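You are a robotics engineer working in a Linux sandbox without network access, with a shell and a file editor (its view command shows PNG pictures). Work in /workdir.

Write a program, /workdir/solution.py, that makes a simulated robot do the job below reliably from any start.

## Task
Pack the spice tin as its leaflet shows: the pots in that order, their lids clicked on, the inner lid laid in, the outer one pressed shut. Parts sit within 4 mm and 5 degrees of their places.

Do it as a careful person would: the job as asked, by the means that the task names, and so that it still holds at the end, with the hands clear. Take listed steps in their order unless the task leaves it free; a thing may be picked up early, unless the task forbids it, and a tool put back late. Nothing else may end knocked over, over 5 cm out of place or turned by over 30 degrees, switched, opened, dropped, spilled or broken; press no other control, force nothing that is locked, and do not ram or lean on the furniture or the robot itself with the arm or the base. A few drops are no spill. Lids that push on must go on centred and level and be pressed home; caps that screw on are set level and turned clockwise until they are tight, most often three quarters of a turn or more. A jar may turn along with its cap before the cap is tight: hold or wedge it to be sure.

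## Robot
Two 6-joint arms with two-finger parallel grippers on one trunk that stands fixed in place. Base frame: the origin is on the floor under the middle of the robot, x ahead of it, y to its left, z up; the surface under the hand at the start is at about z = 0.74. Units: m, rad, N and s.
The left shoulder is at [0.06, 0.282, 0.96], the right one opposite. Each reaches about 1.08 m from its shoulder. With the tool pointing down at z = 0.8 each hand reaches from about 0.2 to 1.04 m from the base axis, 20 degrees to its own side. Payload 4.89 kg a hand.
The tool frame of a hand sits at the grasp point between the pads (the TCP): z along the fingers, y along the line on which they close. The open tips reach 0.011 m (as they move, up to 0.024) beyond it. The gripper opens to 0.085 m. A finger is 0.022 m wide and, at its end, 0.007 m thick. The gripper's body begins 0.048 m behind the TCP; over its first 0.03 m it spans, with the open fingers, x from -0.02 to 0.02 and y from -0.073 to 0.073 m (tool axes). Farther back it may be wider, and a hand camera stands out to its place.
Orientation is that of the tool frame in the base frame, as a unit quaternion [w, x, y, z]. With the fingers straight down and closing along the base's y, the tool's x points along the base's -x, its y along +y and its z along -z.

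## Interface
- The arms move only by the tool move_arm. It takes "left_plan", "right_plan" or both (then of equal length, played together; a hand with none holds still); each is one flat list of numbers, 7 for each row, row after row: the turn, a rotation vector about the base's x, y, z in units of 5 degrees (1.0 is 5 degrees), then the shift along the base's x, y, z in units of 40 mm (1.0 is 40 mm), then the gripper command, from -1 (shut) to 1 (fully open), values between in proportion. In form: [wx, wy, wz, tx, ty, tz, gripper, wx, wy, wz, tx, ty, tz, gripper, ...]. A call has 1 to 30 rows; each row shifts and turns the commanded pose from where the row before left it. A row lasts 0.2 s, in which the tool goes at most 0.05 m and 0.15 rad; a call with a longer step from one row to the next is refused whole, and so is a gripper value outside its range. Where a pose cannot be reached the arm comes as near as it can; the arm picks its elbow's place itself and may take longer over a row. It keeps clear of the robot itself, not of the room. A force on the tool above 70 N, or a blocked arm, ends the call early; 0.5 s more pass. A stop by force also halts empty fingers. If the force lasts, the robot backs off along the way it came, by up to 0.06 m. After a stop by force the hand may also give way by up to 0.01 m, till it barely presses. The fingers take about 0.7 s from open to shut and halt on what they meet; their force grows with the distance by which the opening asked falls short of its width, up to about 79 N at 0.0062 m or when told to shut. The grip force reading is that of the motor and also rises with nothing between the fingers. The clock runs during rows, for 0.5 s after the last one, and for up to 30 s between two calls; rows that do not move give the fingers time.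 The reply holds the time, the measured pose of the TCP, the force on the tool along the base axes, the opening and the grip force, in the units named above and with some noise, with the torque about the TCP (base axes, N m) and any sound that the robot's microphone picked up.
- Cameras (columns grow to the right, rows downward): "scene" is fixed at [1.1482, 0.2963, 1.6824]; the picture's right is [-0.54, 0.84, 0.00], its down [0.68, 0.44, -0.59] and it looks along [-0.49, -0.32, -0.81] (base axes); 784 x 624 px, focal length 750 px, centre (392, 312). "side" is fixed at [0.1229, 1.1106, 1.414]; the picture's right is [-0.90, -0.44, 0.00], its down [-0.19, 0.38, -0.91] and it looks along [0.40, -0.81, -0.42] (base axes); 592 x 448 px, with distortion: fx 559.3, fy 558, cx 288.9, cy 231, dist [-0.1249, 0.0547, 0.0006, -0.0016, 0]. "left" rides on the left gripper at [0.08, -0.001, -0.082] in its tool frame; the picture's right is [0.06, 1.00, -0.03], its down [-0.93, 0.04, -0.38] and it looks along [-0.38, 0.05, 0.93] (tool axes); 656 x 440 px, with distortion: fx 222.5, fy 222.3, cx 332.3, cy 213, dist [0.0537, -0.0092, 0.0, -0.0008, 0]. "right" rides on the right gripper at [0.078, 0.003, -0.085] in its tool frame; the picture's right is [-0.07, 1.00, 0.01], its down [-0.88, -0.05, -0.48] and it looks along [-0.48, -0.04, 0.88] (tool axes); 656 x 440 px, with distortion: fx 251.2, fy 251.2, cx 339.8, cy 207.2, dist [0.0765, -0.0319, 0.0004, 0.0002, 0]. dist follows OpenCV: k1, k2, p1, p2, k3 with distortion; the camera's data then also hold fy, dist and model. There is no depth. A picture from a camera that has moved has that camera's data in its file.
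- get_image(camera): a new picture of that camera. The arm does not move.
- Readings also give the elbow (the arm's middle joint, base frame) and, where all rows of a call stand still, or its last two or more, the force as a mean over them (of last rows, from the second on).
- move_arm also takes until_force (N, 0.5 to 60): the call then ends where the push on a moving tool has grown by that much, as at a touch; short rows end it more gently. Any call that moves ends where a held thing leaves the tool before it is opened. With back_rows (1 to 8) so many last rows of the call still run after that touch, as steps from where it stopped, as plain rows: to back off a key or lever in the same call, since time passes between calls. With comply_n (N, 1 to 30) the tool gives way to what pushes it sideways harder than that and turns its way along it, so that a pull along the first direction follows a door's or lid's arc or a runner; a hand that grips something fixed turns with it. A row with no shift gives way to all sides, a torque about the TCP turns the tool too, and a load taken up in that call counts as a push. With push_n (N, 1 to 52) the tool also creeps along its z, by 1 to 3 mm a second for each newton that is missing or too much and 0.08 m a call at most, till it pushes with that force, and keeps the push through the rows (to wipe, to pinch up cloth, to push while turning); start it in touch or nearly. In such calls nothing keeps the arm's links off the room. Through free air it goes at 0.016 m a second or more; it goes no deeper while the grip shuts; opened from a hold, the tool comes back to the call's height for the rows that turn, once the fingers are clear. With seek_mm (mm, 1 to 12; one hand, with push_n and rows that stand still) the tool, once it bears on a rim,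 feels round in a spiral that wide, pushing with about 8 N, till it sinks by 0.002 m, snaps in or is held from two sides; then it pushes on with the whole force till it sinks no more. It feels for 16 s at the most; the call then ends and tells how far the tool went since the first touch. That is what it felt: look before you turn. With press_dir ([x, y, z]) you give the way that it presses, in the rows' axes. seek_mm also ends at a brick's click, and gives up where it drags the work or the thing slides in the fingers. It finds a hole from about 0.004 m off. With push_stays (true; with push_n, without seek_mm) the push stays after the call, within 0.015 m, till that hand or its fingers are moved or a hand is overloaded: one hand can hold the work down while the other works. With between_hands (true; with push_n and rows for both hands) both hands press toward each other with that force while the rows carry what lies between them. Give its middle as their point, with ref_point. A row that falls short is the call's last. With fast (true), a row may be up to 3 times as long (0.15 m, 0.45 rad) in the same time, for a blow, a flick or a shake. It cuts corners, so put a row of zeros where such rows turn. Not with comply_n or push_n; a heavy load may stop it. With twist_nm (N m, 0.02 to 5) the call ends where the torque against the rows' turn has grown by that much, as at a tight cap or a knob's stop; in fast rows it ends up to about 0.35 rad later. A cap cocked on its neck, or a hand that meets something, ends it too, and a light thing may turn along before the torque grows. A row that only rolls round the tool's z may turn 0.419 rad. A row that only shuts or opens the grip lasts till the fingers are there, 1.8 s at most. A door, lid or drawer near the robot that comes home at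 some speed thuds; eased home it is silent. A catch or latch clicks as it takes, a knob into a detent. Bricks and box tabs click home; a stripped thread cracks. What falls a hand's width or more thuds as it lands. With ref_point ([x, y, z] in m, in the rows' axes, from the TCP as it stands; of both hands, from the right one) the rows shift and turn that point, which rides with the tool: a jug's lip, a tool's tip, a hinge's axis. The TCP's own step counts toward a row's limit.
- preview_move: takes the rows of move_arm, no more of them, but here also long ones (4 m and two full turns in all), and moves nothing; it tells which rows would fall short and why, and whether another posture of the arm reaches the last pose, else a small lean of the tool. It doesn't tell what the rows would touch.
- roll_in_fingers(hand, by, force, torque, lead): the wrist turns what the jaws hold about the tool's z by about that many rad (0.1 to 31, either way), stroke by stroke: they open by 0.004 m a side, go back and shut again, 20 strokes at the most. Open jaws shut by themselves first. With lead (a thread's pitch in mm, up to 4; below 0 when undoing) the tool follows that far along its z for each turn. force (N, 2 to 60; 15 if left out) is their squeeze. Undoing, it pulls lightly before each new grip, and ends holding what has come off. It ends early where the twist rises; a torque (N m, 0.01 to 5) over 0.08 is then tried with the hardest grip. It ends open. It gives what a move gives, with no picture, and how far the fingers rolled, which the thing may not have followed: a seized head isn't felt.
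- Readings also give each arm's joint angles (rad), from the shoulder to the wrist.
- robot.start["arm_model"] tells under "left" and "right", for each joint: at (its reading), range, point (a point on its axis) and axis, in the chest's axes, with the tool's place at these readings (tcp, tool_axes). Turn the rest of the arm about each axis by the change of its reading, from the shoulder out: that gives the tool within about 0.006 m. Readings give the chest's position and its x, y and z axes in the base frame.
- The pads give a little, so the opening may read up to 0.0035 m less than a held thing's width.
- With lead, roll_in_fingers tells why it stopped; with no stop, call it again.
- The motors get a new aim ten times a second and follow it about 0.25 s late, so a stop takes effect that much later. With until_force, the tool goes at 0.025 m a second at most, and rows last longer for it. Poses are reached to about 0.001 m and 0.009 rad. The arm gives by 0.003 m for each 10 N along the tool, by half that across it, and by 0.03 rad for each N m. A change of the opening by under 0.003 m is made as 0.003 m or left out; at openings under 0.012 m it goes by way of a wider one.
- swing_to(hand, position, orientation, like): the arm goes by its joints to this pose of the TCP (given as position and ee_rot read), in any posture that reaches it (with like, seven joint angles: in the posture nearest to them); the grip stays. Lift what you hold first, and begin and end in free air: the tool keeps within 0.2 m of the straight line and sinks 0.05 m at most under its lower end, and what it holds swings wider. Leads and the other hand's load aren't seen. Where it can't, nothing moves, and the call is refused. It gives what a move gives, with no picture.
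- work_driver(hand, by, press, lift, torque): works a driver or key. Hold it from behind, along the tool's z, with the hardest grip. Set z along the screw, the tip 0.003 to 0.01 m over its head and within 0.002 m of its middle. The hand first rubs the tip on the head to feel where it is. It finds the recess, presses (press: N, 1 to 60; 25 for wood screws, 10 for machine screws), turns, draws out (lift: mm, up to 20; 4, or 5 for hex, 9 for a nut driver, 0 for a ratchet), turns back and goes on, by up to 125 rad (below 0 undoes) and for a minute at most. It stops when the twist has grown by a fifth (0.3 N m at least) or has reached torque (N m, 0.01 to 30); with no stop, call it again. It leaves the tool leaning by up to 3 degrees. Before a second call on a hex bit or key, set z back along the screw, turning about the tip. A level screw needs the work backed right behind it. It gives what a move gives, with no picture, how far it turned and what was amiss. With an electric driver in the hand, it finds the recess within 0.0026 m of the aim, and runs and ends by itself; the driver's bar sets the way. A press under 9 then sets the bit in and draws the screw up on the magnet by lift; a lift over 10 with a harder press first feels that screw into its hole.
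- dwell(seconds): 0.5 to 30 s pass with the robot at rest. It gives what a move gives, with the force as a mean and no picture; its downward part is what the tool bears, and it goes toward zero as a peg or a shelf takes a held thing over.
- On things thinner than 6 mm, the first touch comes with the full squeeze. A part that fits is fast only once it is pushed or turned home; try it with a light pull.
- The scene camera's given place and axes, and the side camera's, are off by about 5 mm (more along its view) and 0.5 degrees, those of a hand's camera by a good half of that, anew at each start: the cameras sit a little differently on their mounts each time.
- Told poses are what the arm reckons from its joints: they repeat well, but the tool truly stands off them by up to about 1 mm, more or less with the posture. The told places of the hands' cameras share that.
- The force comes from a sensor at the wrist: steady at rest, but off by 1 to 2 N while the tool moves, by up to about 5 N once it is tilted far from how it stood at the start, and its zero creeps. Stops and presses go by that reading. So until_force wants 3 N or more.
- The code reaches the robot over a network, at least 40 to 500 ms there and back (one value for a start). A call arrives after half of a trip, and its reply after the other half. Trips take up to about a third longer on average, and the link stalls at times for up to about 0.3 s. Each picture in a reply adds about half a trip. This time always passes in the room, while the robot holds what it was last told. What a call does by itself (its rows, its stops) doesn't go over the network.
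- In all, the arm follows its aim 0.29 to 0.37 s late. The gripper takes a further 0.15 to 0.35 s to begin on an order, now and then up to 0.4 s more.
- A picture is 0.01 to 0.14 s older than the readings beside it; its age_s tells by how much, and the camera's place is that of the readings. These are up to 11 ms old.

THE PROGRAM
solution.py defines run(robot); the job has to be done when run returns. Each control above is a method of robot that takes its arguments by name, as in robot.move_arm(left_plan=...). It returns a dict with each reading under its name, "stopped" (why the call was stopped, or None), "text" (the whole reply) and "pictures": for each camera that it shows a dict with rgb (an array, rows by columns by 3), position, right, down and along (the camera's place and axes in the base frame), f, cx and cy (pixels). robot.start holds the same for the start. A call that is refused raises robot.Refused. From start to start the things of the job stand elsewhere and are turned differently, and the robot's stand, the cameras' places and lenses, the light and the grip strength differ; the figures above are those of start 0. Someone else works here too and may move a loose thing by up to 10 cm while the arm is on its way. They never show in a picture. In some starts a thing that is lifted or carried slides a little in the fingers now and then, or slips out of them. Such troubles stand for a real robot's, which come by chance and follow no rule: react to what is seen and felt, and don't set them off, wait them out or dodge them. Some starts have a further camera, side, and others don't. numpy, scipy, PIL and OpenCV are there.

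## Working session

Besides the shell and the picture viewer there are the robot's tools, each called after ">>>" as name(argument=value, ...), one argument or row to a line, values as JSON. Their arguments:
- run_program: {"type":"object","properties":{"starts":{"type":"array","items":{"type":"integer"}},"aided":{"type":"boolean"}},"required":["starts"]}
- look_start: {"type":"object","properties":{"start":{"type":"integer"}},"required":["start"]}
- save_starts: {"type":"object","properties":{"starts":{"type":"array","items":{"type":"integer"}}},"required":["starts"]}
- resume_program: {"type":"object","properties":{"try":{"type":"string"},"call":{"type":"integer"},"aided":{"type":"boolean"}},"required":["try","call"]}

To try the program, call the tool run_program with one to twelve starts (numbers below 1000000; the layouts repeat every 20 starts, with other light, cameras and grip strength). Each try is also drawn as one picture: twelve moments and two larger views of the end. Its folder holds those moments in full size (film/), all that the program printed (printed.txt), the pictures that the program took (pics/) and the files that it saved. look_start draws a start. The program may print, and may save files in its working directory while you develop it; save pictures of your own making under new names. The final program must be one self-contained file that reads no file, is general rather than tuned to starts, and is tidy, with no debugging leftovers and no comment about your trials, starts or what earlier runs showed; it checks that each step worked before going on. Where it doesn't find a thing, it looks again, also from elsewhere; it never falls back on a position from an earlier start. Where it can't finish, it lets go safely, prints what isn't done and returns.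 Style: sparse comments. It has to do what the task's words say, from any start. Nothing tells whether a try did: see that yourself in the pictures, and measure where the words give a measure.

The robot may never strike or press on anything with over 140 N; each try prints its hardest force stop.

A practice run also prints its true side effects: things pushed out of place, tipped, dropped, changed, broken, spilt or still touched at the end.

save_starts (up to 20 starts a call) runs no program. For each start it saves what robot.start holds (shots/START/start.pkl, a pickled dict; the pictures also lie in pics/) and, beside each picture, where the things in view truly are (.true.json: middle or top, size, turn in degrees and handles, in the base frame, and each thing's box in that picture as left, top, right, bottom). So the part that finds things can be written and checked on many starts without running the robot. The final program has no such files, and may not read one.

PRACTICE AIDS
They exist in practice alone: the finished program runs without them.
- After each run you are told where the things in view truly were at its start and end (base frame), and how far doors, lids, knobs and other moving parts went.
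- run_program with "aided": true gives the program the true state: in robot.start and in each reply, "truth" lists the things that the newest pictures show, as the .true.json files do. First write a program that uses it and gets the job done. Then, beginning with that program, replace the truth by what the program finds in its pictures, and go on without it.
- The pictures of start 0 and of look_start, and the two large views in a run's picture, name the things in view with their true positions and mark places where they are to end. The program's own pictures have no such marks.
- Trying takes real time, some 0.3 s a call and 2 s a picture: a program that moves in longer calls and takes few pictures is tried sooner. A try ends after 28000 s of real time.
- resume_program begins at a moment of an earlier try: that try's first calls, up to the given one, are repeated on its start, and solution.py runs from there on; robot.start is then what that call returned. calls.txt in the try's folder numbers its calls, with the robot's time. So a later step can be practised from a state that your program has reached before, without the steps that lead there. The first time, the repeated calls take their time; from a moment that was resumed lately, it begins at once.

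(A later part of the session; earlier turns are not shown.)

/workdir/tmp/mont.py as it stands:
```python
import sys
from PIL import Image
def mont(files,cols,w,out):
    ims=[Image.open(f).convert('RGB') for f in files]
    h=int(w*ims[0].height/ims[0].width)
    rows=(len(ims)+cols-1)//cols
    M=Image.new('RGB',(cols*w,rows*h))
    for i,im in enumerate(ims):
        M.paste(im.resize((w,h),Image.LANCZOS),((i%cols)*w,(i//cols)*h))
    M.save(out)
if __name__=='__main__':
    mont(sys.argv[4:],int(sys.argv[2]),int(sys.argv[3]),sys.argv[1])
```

View /workdir/tmp/m1.png

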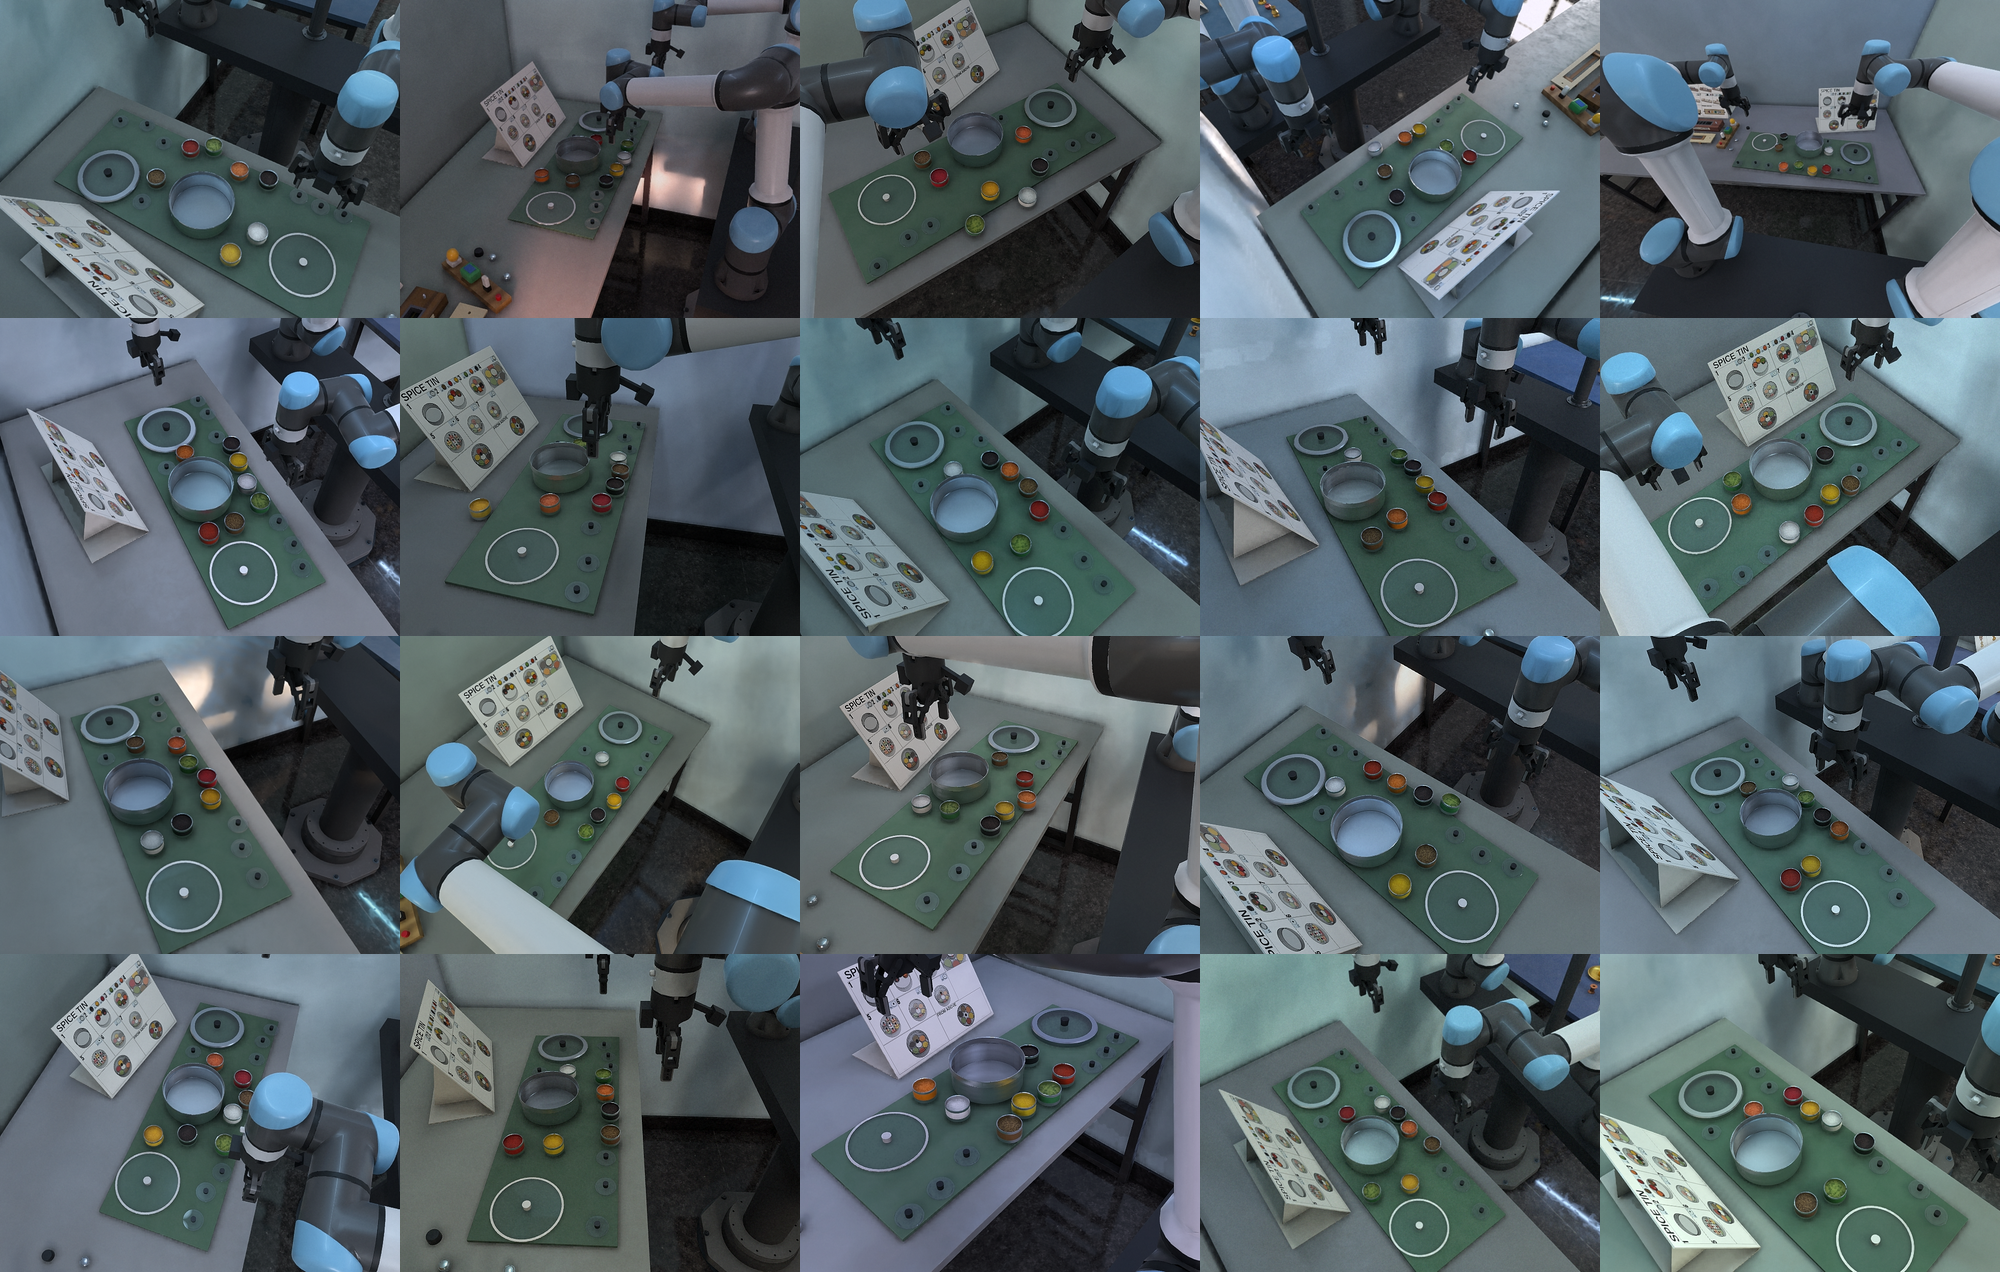

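```bash
cd /workdir; python3 - <<'E'
from PIL import Image
a=Image.open('shots/6/pics/000_scene.png').crop((0,40,290,350)).resize((870,930),Image.LANCZOS)
b=Image.open('shots/19/pics/000_scene.png').crop((0,330,290,624)).rotate(180).resize((870,882),Image.LANCZOS)
M=Image.new('RGB',(1740,930));M.paste(a,(0,0));M.paste(b,(870,0));M.save('tmp/a.png')
import json,pickle,numpy as np
for s in range(20):
    d=pickle.load(open(f'shots/{s}/start.pkl','rb'))
    th={}
    for c in d['pictures']:
        for t in json.load(open(f'shots/{s}/pics/000_{c}.true.json'))['things']:
            th[(t['name'],tuple(t['centre']))]=t
    z=[t for t in th.values() if 'tin' in t['name']][0]['foot_top_z'][0]
    for t in th.values():
        if t['tilt']!=0 or abs(t['foot_top_z'][0]-z)>0.0015: print(s,z,t)
E
```

```text
2 0.756 {'name': 'green cardamom pot', 'centre': [0.466, 0.027, 0.769], 'size': [0.053, 0.053, 0.034], 'yaw': -102.0, 'tilt': 14, 'foot_top_z': [0.745, 0.792], 'box': [363, 263, 397, 294]}
2 0.756 {'name': 'white salt pot', 'centre': [0.447, -0.147, 0.763], 'size': [0.053, 0.053, 0.034], 'yaw': 177.0, 'tilt': 0, 'foot_top_z': [0.746, 0.78], 'box': [335, 230, 362, 255]}
3 0.75 {'name': 'white salt pot', 'centre': [0.489, -0.155, 0.764], 'size': [0.054, 0.054, 0.035], 'yaw': 95.0, 'tilt': 16, 'foot_top_z': [0.739, 0.789], 'box': [388, 254, 422, 286]}
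6 0.742 {'name': 'yellow turmeric pot', 'centre': [0.935, 0.158, 0.749], 'size': [0.052, 0.052, 0.034], 'yaw': 95.0, 'tilt': 0, 'foot_top_z': [0.732, 0.766], 'box': [194, 249, 212, 265]}
13 0.757 {'name': 'green cardamom pot', 'centre': [0.591, 0.081, 0.771], 'size': [0.057, 0.057, 0.036], 'yaw': -83.0, 'tilt': 15, 'foot_top_z': [0.745, 0.796], 'box': [279, 274, 321, 316]}
```

View /workdir/tmp/a.png

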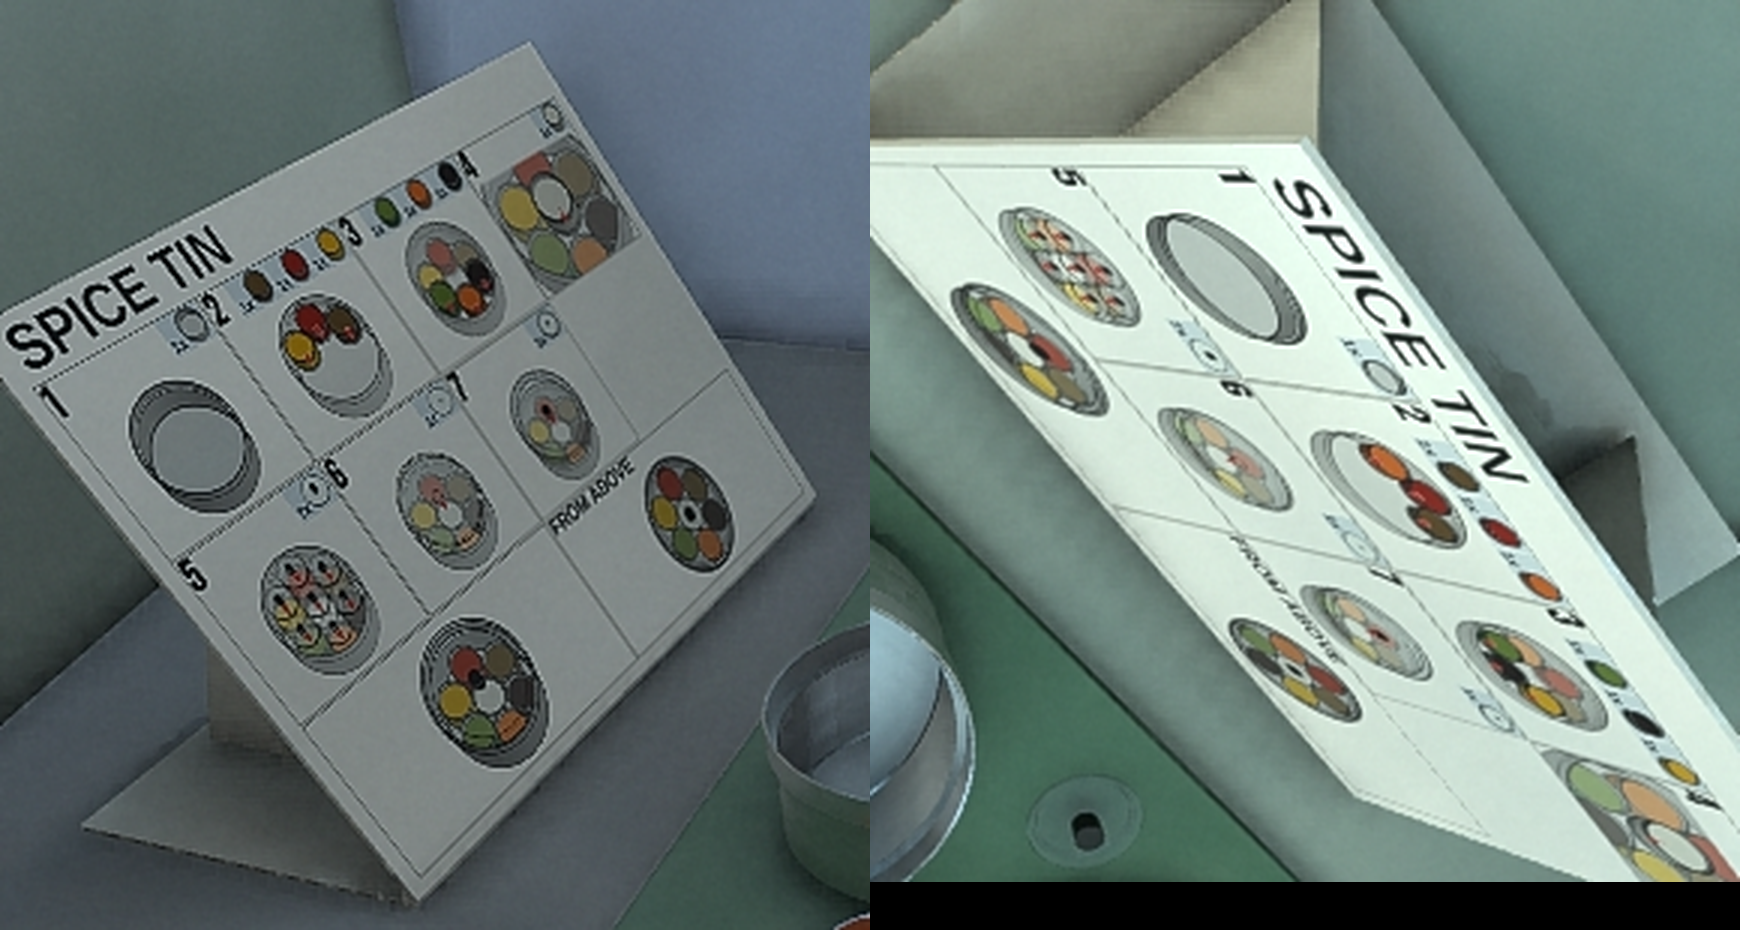

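```bash
cd /workdir; cat > tmp/geo.py <<'E'
import numpy as np, cv2, json, pickle
from PIL import Image
def load(path):
    d=json.load(open(path[:-4]+'.json')); d['rgb']=np.array(Image.open(path).convert('RGB')); return d
class Cam:
    def __init__(s,p):
        s.rgb=p['rgb']; s.o=np.array(p['position'],float)
        R=np.array([p['right'],p['down'],p['along']],float)
        u,_,v=np.linalg.svd(R); s.R=u@v
        s.K=np.array([[p['f'],0,p['cx']],[0,p.get('fy',p['f']),p['cy']],[0,0,1.]])
        s.d=np.array(p.get('dist',np.zeros(5)),float)
    def proj(s,P):
        P=np.asarray(P,float); q=(P-s.o)@s.R.T
        x=q[...,0]/q[...,2]; y=q[...,1]/q[...,2]; r=x*x+y*y; k1,k2,p1,p2,k3=s.d
        g=1+r*(k1+r*(k2+r*k3))
        return np.stack([s.K[0,0]*(x*g+2*p1*x*y+p2*(r+2*x*x))+s.K[0,2], s.K[1,1]*(y*g+p1*(r+2*y*y)+2*p2*x*y)+s.K[1,2]],-1)
    def ray(s,uv):
        uv=np.asarray(uv,float)
        n=cv2.undistortPoints(uv.reshape(-1,1,2),s.K,s.d).reshape(-1,2)
        r=np.c_[n,np.ones(len(n))]@s.R
        return (r/np.linalg.norm(r,axis=1)[:,None]).reshape(uv.shape[:-1]+(3,))
    def onz(s,uv,z):
        r=s.ray(uv); return s.o+r*((z-s.o[2])/r[...,2])[...,None]
def tri(obs):
    A=np.zeros((3,3));b=np.zeros(3)
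    for c,uv in obs:
        r=c.ray(uv);M=np.eye(3)-np.outer(r,r);A+=M;b+=M@c.o
    return np.linalg.solve(A,b)
def truth(s):
    d=pickle.load(open(f'/workdir/shots/{s}/start.pkl','rb'))
    th={}
    for c in d['pictures']:
        for t in json.load(open(f'/workdir/shots/{s}/pics/000_{c}.true.json'))['things']:
            th[(t['name'],tuple(t['centre']))]=t
    return d,list(th.values())
E
python3 tmp/mont.py tmp/m1.png 5 400 $(for i in $(seq 0 19); do echo shots/$i/pics/000_right.png; done)
cat > solution.py <<'E'
import numpy as np
from scipy.spatial.transform import Rotation as Rot
DOWN=Rot.from_quat([0,1,0,0])
def run(robot):
    st={'r':robot.start}
    def pose(h):
        q=st['r'][h+'_ee_rot']
        return np.array(st['r'][h+'_position']),Rot.from_quat([q[1],q[2],q[3],q[0]])
    def go(h,p,R,g=1):
        p0,R0=pose(h)
        w=(R*R0.inv()).as_rotvec(); d=np.array(p)-p0
        n=int(max(np.linalg.norm(w)/0.13,np.linalg.norm(d)/0.04))+1
        row=list(np.degrees(w)/5/n)+list(d/0.04/n)+[g]
        st['r']=robot.move_arm(**{h+'_plan':[float(x) for x in row*n]})
        print(st['r']['text']); print(list(st['r'].get('pictures',{})), list(st['r']))
    T=robot.start['truth']
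    for t in T: print(t)
    tin=np.array([t for t in T if 'tin' in t['name']][0]['centre'])
    go('left',[0.5,0.4,1.1],DOWN)
    def shot(h): 
        r=robot.get_image(camera=h); print(r['text']); print(list(r))
    go('right',[tin[0],tin[1]-0.1,1.1],Rot.from_euler('y',-40,degrees=True)*DOWN); shot('right')
    go('right',[tin[0]+0.14,tin[1]-0.1,1.08],Rot.from_euler('y',-40,degrees=True)*DOWN); shot('right')
    go('right',[tin[0]+0.02,tin[1],0.98],DOWN); shot('right')
    go('right',[tin[0]+0.04,tin[1],0.87],DOWN); shot('right')
    go('right',[tin[0]-0.08,tin[1],0.87],DOWN); shot('right')
    go('right',[0.6,-0.1,0.83],DOWN); shot('right')
    go('right',[0.607,-0.187,0.80],DOWN); shot('right')
    go('right',[0.78,-0.27,0.84],DOWN); shot('right')
    go('right',[0.68,-0.27,0.81],Rot.from_euler('y',-30,degrees=True)*DOWN); shot('right')
    go('left',[0.73,0.325,0.83],DOWN); shot('left')
    shot('scene')
E
```

```text
(no output)
```

>>> run_program(
  starts=[0],
  aided=true,
)

```text
start 0: the program ran to its end; ended at 25 s after 22 calls; force stops 0; side effects: none; picture: runs/003_start0/film.png
truly, at the start (base frame, m): round steel spice tin middle [0.737, 0.034, 0.783], turned 80.0 degrees; orange lentil pot middle [0.58, 0.061, 0.766], turned 93.0 degrees; red chilli pot middle [0.589, -0.101, 0.766], turned 93.0 degrees; brown cumin pot middle [0.729, -0.122, 0.766], turned 93.0 degrees; green cardamom pot middle [0.546, -0.046, 0.766], turned -140.0 degrees; black mustard pot middle [0.562, 0.144, 0.766], turned 76.0 degrees; yellow turmeric pot middle [0.809, 0.166, 0.766], turned -51.0 degrees; white salt pot middle [0.723, 0.195, 0.766], turned 137.0 degrees; clear inner lid middle [0.725, 0.325, 0.757], turned -1.0 degrees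; clear pot lid middle [0.806, -0.118, 0.759], turned 1.0 degrees; clear pot lid middle [0.555, 0.238, 0.759], turned 150.0 degrees; clear pot lid middle [0.607, -0.187, 0.759], turned 18.0 degrees; clear pot lid middle [0.553, 0.301, 0.759], turned -48.0 degrees; clear pot lid middle [0.578, -0.273, 0.759], turned 1.0 degrees; clear pot lid middle [0.544, 0.363, 0.759], turned -101.0 degrees; clear pot lid middle [0.611, -0.355, 0.759], turned -169.0 degrees
truly, at the end (base frame, m): round steel spice tin middle [0.737, 0.034, 0.783], turned 80.0 degrees; orange lentil pot middle [0.58, 0.061, 0.766], turned 93.0 degrees; red chilli pot middle [0.589, -0.101, 0.766], turned 93.0 degrees; brown cumin pot middle [0.729, -0.122, 0.766], turned 93.0 degrees; green cardamom pot middle [0.546, -0.046, 0.766], turned -140.0 degrees; black mustard pot middle [0.562, 0.144, 0.766], turned 76.0 degrees; yellow turmeric pot middle [0.809, 0.166, 0.766], turned -51.0 degrees; white salt pot middle [0.723, 0.195, 0.766], turned 137.0 degrees; clear inner lid middle [0.678, 0.319, 0.757], turned -1.0 degrees; clear pot lid middle [0.806, -0.118, 0.759], turned 1.0 degrees; clear pot lid middle [0.555, 0.238, 0.759], turned 150.0 degrees; clear pot lid middle [0.607, -0.187, 0.759], turned 18.0 degrees; clear pot lid middle [0.553, 0.301, 0.759], turned -48.0 degrees; clear pot lid middle [0.578, -0.273, 0.759], turned 1.0 degrees; clear pot lid middle [0.544, 0.363, 0.759], turned -101.0 degrees; clear pot lid middle [0.611, -0.355, 0.759], turned -169.0 degrees
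 -0.04, -0.02]
left_finger_gap: 0.0851
left_finger_force: 0.0
left_joint angles: [-0.264, -0.168, 0.0, 1.833, 1.665, 1.571, -0.264]
left_elbow: [-0.007, 0.395, 1.3789]
right_position: [0.6801, -0.2701, 0.8109]
right_ee_rot: [0.259, -0.001, 0.966, 0.003]
right_contact_force: [0.5, -0.8, -1.5]
right_moment: [0.1, -0.03, 0.04]
right_finger_gap: 0.0851
right_finger_force: 0.0
right_joint angles: [0.028, 0.578, 0.0, 2.073, 3.175, 1.58, 0.024]
right_elbow: [0.2919, -0.4061, 1.316]
right joints allow a turn about the tool's z of: [2.967, -2.967]
chest position: [-0.0001, -0.0001, 0.9599]
chest axes: [[1.0, -0.0001, 0.0], [0.0001, 1.0, 0.0], [0.0, 0.0, 1.0]]
[] ['stopped', 'text', 'time', 'left_position', 'left_ee_rot', 'left_contact_force', 'left_moment', 'left_finger_gap', 'left_finger_force', 'left_joint angles', 'left_elbow', 'right_position', 'right_ee_rot', 'right_contact_force', 'right_moment', 'right_finger_gap', 'right_finger_force', 'right_joint angles', 'right_elbow', "right joints allow a turn about the tool's z of", 'chest position', 'chest axes', 'truth', 'pictures']
taken
['stopped', 'text', 'taken', 'truth', 'pictures']
time: 23.8
left_position: [0.7295, 0.3251, 0.8299]
left_ee_rot: [-0.002, 0.0, 1.0, 0.0]
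left_contact_force: [0.3, -0.6, 0.4]
left_moment: [0.08, 0.03, -0.01]
left_finger_gap: 0.0851
left_finger_force: 0.1
left_joint angles: [-0.059, 0.623, 0.0, 1.583, 2.204, 1.571, -0.059]
left_elbow: [0.3081, 0.4269, 1.305]
right_position: [0.6803, -0.27, 0.8108]
right_ee_rot: [0.258, -0.001, 0.966, 0.003]
right_contact_force: [0.2, -1.0, -0.6]
right_moment: [0.13, -0.01, 0.04]
right_finger_gap: 0.0851
right_finger_force: 0.1
right_joint angles: [0.03, 0.578, 0.0, 2.072, 3.171, 1.58, 0.026]
right_elbow: [0.2919, -0.4061, 1.316]
left joints allow a turn about the tool's z of: [2.967, -2.967]
chest position: [-0.0002, -0.0002, 0.9599]
chest axes: [[1.0, -0.0001, 0.0001], [0.0001, 1.0, 0.0001], [-0.0001, -0.0001, 1.0]]
[] ['stopped', 'text', 'time', 'left_position', 'left_ee_rot', 'left_contact_force', 'left_moment', 'left_finger_gap', 'left_finger_force', 'left_joint angles', 'left_elbow', 'right_position', 'right_ee_rot', 'right_contact_force', 'right_moment', 'right_finger_gap', 'right_finger_force', 'right_joint angles', 'right_elbow', "left joints allow a turn about the tool's z of", 'chest position', 'chest axes', 'truth', 'pictures']
taken
['stopped', 'text', 'taken', 'truth', 'pictures']
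taken
['stopped', 'text', 'taken', 'truth', 'pictures']
```

```bash
cd /workdir; ls runs/003_start0 runs/003_start0/*/; cat runs/003_start0/calls.txt | cut -c1-200; head -20 runs/003_start0/printed.txt | cut -c1-250
```

```text
runs/003_start0:
calls.txt
film
film.png
pics
printed.txt
solution.py

runs/003_start0/film/:
00_0s.png
01_6s.png
02_6s.png
03_12s.png
04_12s.png
05_18s.png
06_18s.png
07_24s.png
08_24s.png
09_24s.png
10_24s.png
11_25s.png

runs/003_start0/pics/:
000_left.json
000_left.png
000_right.json
000_right.png
000_scene.json
000_scene.png
000_side.json
000_side.png
003_right.json
003_right.png
006_right.json
006_right.png
008_right.json
008_right.png
010_right.json
010_right.png
013_right.json
013_right.png
015_right.json
015_right.png
017_right.json
017_right.png
020_right.json
020_right.png
022_right.json
022_right.png
025_left.json
025_left.png
026_scene.json
026_scene.png
1 2.1 s move_arm
2 4.5 s move_arm
3 4.7 s get_image
4 6.5 s move_arm
5 6.7 s get_image
6 8.8 s move_arm
7 9.1 s get_image
8 10.6 s move_arm
9 10.8 s get_image
10 12.4 s move_arm
11 12.6 s get_image
12 14.4 s move_arm
13 14.6 s get_image
14 16.1 s move_arm
15 16.4 s get_image
16 18.5 s move_arm
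17 18.7 s get_image
18 20.6 s move_arm
19 20.9 s get_image
20 23.8 s move_arm
21 24.1 s get_image
22 24.4 s get_image
{'name': 'round steel spice tin', 'centre': [0.737, 0.034, 0.783], 'size': [0.172, 0.172, 0.068], 'yaw': 80.0, 'tilt': 0, 'foot_top_z': [0.749, 0.817]}
{'name': 'orange lentil pot', 'centre': [0.58, 0.061, 0.766], 'size': [0.052, 0.052, 0.033], 'yaw': 93.0, 'tilt': 0, 'foot_top_z': [0.749, 0.783]}
{'name': 'red chilli pot', 'centre': [0.589, -0.101, 0.766], 'size': [0.052, 0.052, 0.033], 'yaw': 93.0, 'tilt': 0, 'foot_top_z': [0.749, 0.783]}
{'name': 'brown cumin pot', 'centre': [0.729, -0.122, 0.766], 'size': [0.052, 0.052, 0.033], 'yaw': 93.0, 'tilt': 0, 'foot_top_z': [0.749, 0.783]}
{'name': 'green cardamom pot', 'centre': [0.546, -0.046, 0.766], 'size': [0.052, 0.052, 0.033], 'yaw': -140.0, 'tilt': 0, 'foot_top_z': [0.749, 0.783]}
{'name': 'black mustard pot', 'centre': [0.562, 0.144, 0.766], 'size': [0.052, 0.052, 0.033], 'yaw': 76.0, 'tilt': 0, 'foot_top_z': [0.749, 0.783]}
{'name': 'yellow turmeric pot', 'centre': [0.809, 0.166, 0.766], 'size': [0.052, 0.052, 0.033], 'yaw': -51.0, 'tilt': 0, 'foot_top_z': [0.749, 0.783]}
{'name': 'white salt pot', 'centre': [0.723, 0.195, 0.766], 'size': [0.052, 0.052, 0.033], 'yaw': 137.0, 'tilt': 0, 'foot_top_z': [0.749, 0.783]}
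{'name': 'clear inner lid', 'centre': [0.725, 0.325, 0.757], 'size': [0.164, 0.164, 0.015], 'yaw': -1.0, 'tilt': 0, 'foot_top_z': [0.749, 0.764]}
{'name': 'clear pot lid', 'centre': [0.806, -0.118, 0.759], 'size': [0.051, 0.051, 0.019], 'yaw': 1.0, 'tilt': 0, 'foot_top_z': [0.749, 0.769]}
{'name': 'clear pot lid', 'centre': [0.555, 0.238, 0.759], 'size': [0.051, 0.051, 0.019], 'yaw': 150.0, 'tilt': 0, 'foot_top_z': [0.749, 0.769]}
{'name': 'clear pot lid', 'centre': [0.607, -0.187, 0.759], 'size': [0.051, 0.051, 0.019], 'yaw': 18.0, 'tilt': 0, 'foot_top_z': [0.749, 0.769]}
{'name': 'clear pot lid', 'centre': [0.553, 0.301, 0.759], 'size': [0.051, 0.051, 0.019], 'yaw': -48.0, 'tilt': 0, 'foot_top_z': [0.749, 0.769]}
{'name': 'clear pot lid', 'centre': [0.578, -0.273, 0.759], 'size': [0.051, 0.051, 0.019], 'yaw': 1.0, 'tilt': 0, 'foot_top_z': [0.749, 0.769]}
{'name': 'clear pot lid', 'centre': [0.544, 0.363, 0.759], 'size': [0.051, 0.051, 0.019], 'yaw': -101.0, 'tilt': 0, 'foot_top_z': [0.749, 0.769]}
{'name': 'clear pot lid', 'centre': [0.611, -0.355, 0.759], 'size': [0.051, 0.051, 0.019], 'yaw': -169.0, 'tilt': 0, 'foot_top_z': [0.749, 0.769]}
time: 2.1
left_position: [0.4995, 0.3996, 1.1005]
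left_ee_rot: [0.002, 0.0, 1.0, -0.001]
left_contact_force: [0.9, -0.1, -0.9]
```

View /workdir/runs/003_start0/film.png

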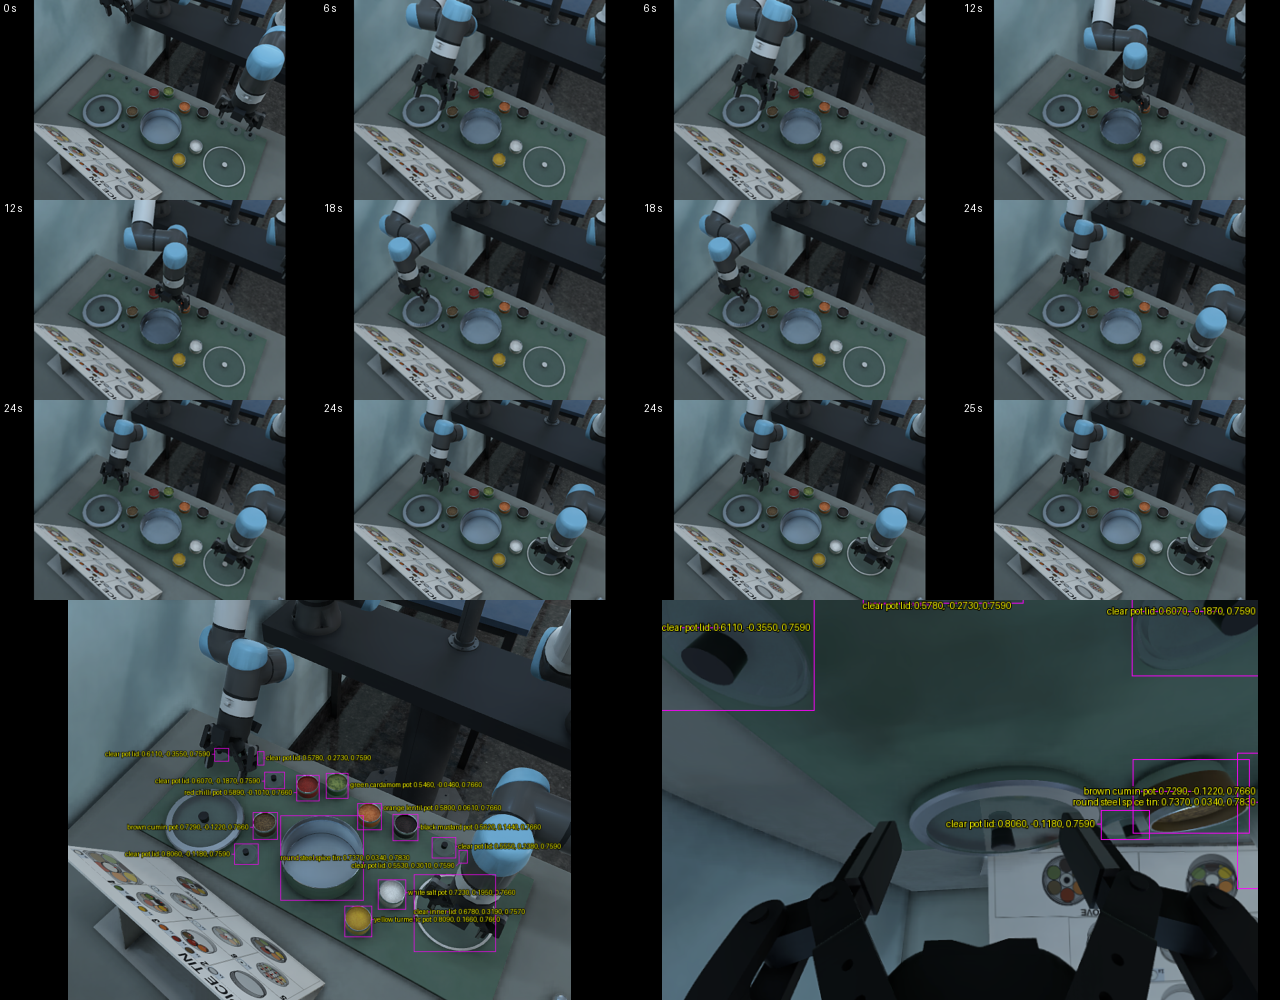

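```bash
cd /workdir; P=runs/003_start0/pics; python3 -c "
from PIL import Image
a=Image.open('$P/006_right.png').rotate(180).resize((1640,1100),Image.LANCZOS).save('tmp/a.png')
"; python3 tmp/mont.py tmp/m1.png 3 656 $P/003_right.png $P/008_right.png $P/010_right.png $P/013_right.png $P/015_right.png $P/017_right.png $P/020_right.png $P/022_right.png $P/025_left.png
```

```text
(no output)
```

View /workdir/tmp/a.png

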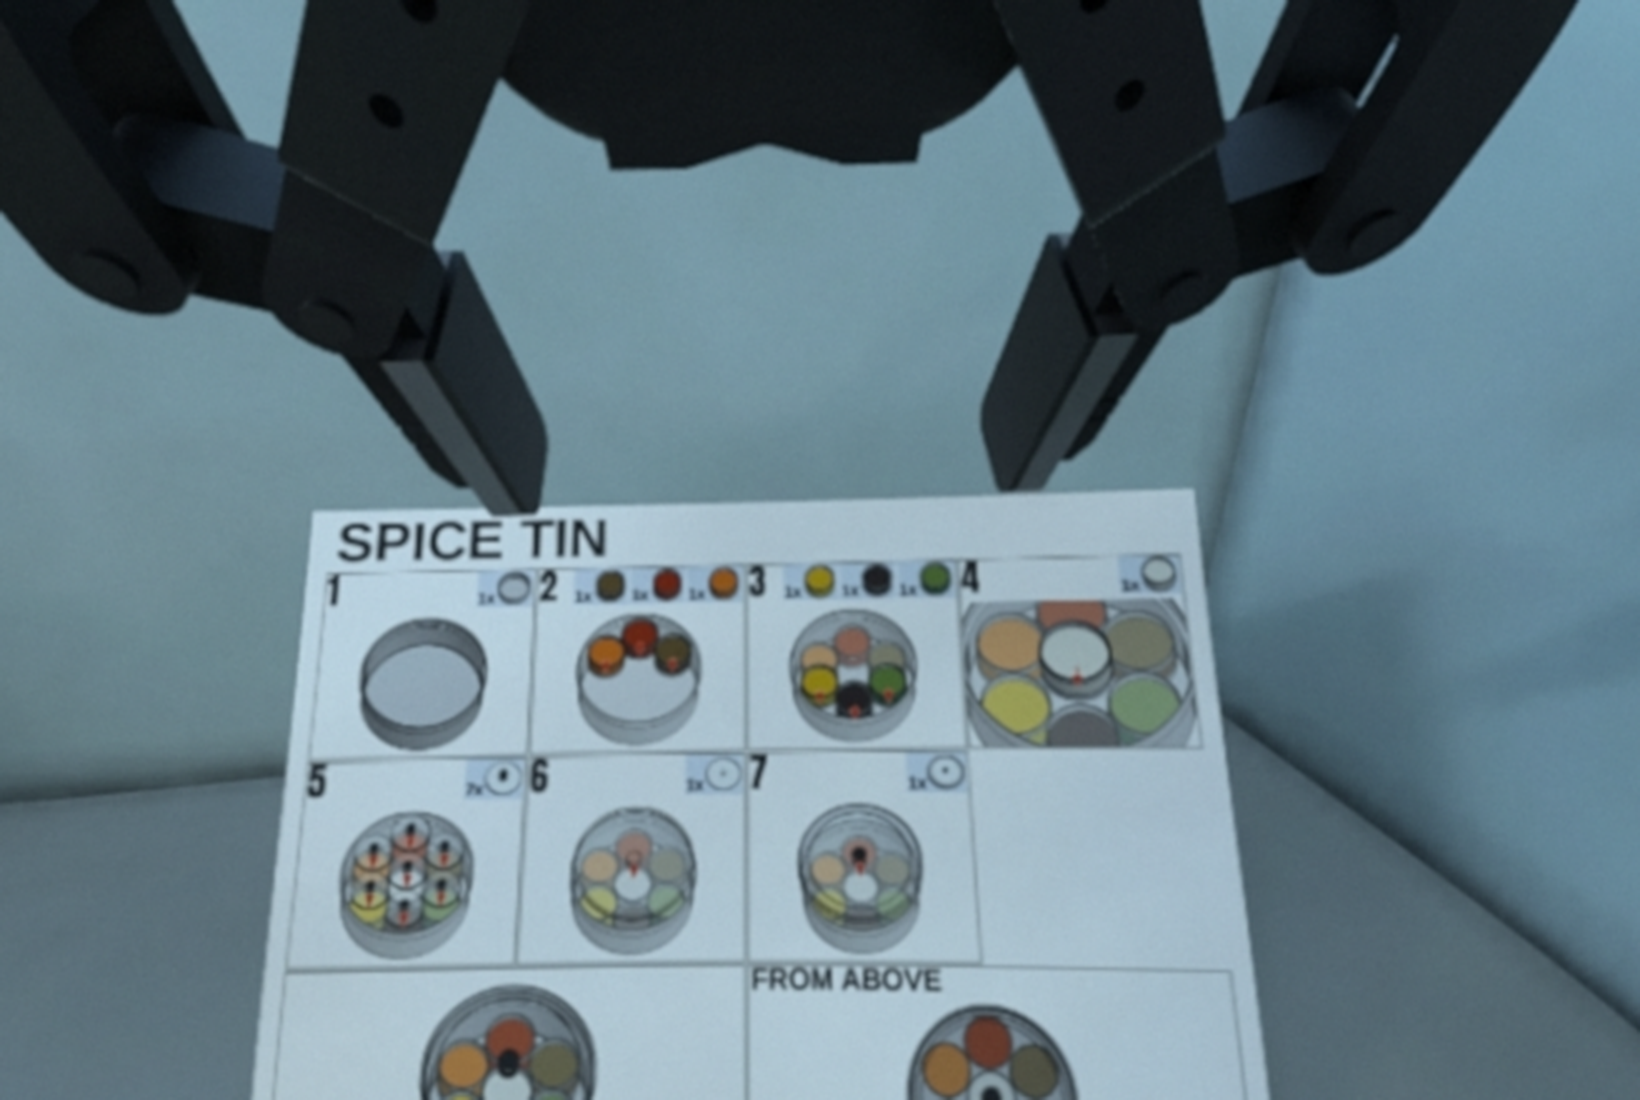

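View /workdir/tmp/m1.png

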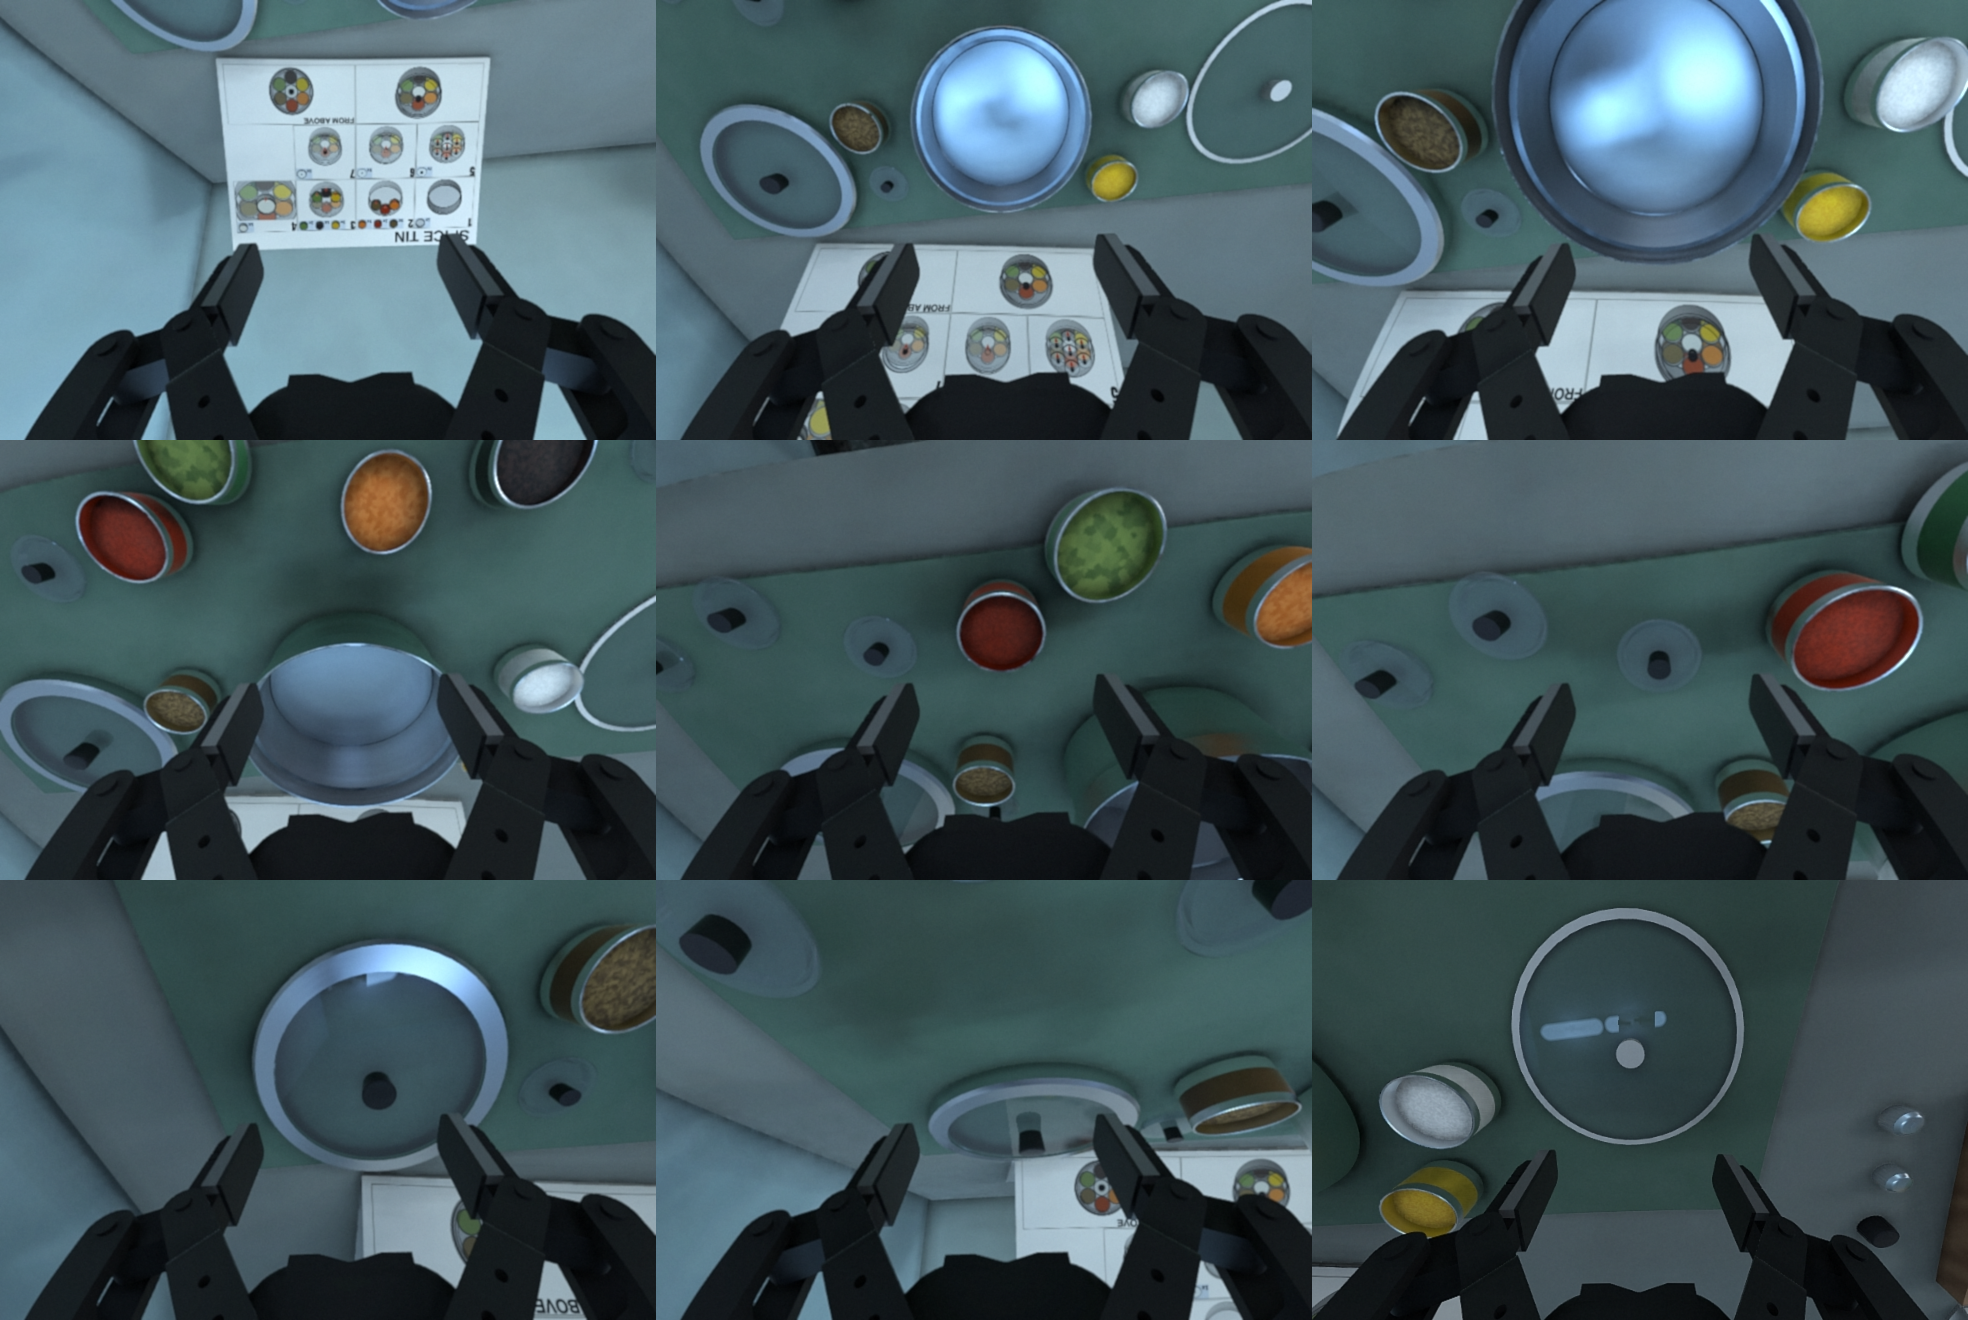

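```bash
cd /workdir; cat > tmp/xlib.py <<'E'
import numpy as np, time
from scipy.spatial.transform import Rotation as Rot
DOWN=Rot.from_quat([0,1,0,0])
def ori(yaw=0,tilt=0): return Rot.from_euler('z',yaw,degrees=True)*Rot.from_euler('y',-tilt,degrees=True)*DOWN
def tip(g): return 0.011+np.sqrt(0.0575**2-(g/2-0.0057)**2)-0.044
class H:
    def __init__(s,robot,h):
        s.robot=robot;s.h=h;s.r=robot.start
        if h+'_position' not in s.r: s.r=robot.dwell(seconds=0.5)
        s.g=s.r[h+'_finger_gap'];s.sync()
    def meas(s):
        q=s.r[s.h+'_ee_rot']
        return np.array(s.r[s.h+'_position']),Rot.from_quat([q[1],q[2],q[3],q[0]])
    def sync(s): s.p,s.R=s.meas()
    def show(s,tag=''):
        r=s.r;h=s.h;p,R=s.meas()
        extra={k:v for k,v in r.items() if not k.startswith(('left','right','chest')) and k not in('text','truth','pictures','time') and v}
        print(tag,'t',r['time'],'p',p,'err mm',np.round((p-s.p)*1e3,1),'rot',np.round((R*s.R.inv()).as_rotvec(degrees=True),2),'F',r[h+'_contact_force'],'M',r[h+'_moment'],'gap',r[h+'_finger_gap'],r[h+'_finger_force'],extra)
    def go(s,p=None,R=None,g=None,step=0.04,still=0,tag='',d=None,n=1,**kw):
        if d is not None: p=s.p+d
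        p=s.p if p is None else np.array(p,float); R=s.R if R is None else R
        if g is not None: s.g=g
        w=(R*s.R.inv()).as_rotvec(); d=p-s.p
        n=min(30-still,max(n,int(max(np.linalg.norm(w)/0.14,np.linalg.norm(d)/step))+1))
        gc=float(np.clip(s.g/0.085*2-1,-1,1))
        row=list(np.degrees(w)/5/n)+list(d/0.04/n)+[gc]
        s.r=s.robot.move_arm(**{s.h+'_plan':[float(x) for x in row*n+[0,0,0,0,0,0,gc]*still]},**kw)
        s.p,s.R=p,R
        s.show(tag)
        if s.r['stopped'] or kw: s.sync()
        return s.r
    def wait(s,t=0.5,tag='dwell'):
        s.r=s.robot.dwell(seconds=t); s.show(tag)
    def shot(s,c=None,name=None):
        r=s.robot.get_image(camera=c or s.h)
        if name:
            for t in r.get('truth',[]):
                if name in t['name']: print('   truth',t)
        return r
def find(T,name): return [t for t in T if name in t['name']][0]
E
cat tmp/xlib.py - > solution.py <<'E'
def run(robot):
    L=H(robot,'left');R=H(robot,'right')
    T=robot.start['truth']
    L.go([0.45,0.42,1.1],DOWN)
    c=np.array(find(T,'orange')['centre'])
    R.go([c[0],c[1],0.86],DOWN,tag='above'); R.wait(); R.wait(1); R.go(still=2,tag='zero'); R.wait(1)
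    t=find(R.shot(name='orange')['truth'],'orange'); c=np.array(t['centre']); top=t['foot_top_z'][1]
    R.go([c[0]+0.03,c[1]-0.058,0.80],g=0.012,tag='beside',still=2)
    R.go(d=[0,0,-0.04],step=0.002,until_force=4,tag='touch mat'); R.wait(); R.go(still=2,tag='zero')
    R.go(d=[0,0,0.06],tag='up'); R.wait()
    R.go([c[0],c[1],top+0.03],g=0.024,tag='over',still=2)
    L.go([c[0],c[1]+0.13,0.86],ori(-90,25),tag='viewer')
    R.go(d=[0,0,-0.03],step=0.001,until_force=4,tag='touch spice'); R.wait()
    R.go(d=[0,0,0.002],tag='back'); R.wait()
    L.shot(); R.shot(name='orange')
    for g in (0.028,0.032,0.036,0.040):
        R.go(g=g,still=3,tag='open %g'%g)
    L.shot(); R.shot(name='orange')
    R.go(d=[0,0,0.01],step=0.003,tag='lift'); R.wait()
    L.shot(); R.shot(name='orange')
    R.go(g=0.046,still=3,tag='open more')
    L.shot(); R.shot(name='orange')
    R.go(g=0.054,still=3,tag='open more')
    L.shot(); R.shot(name='orange')
E
```

```text
(no output)
```

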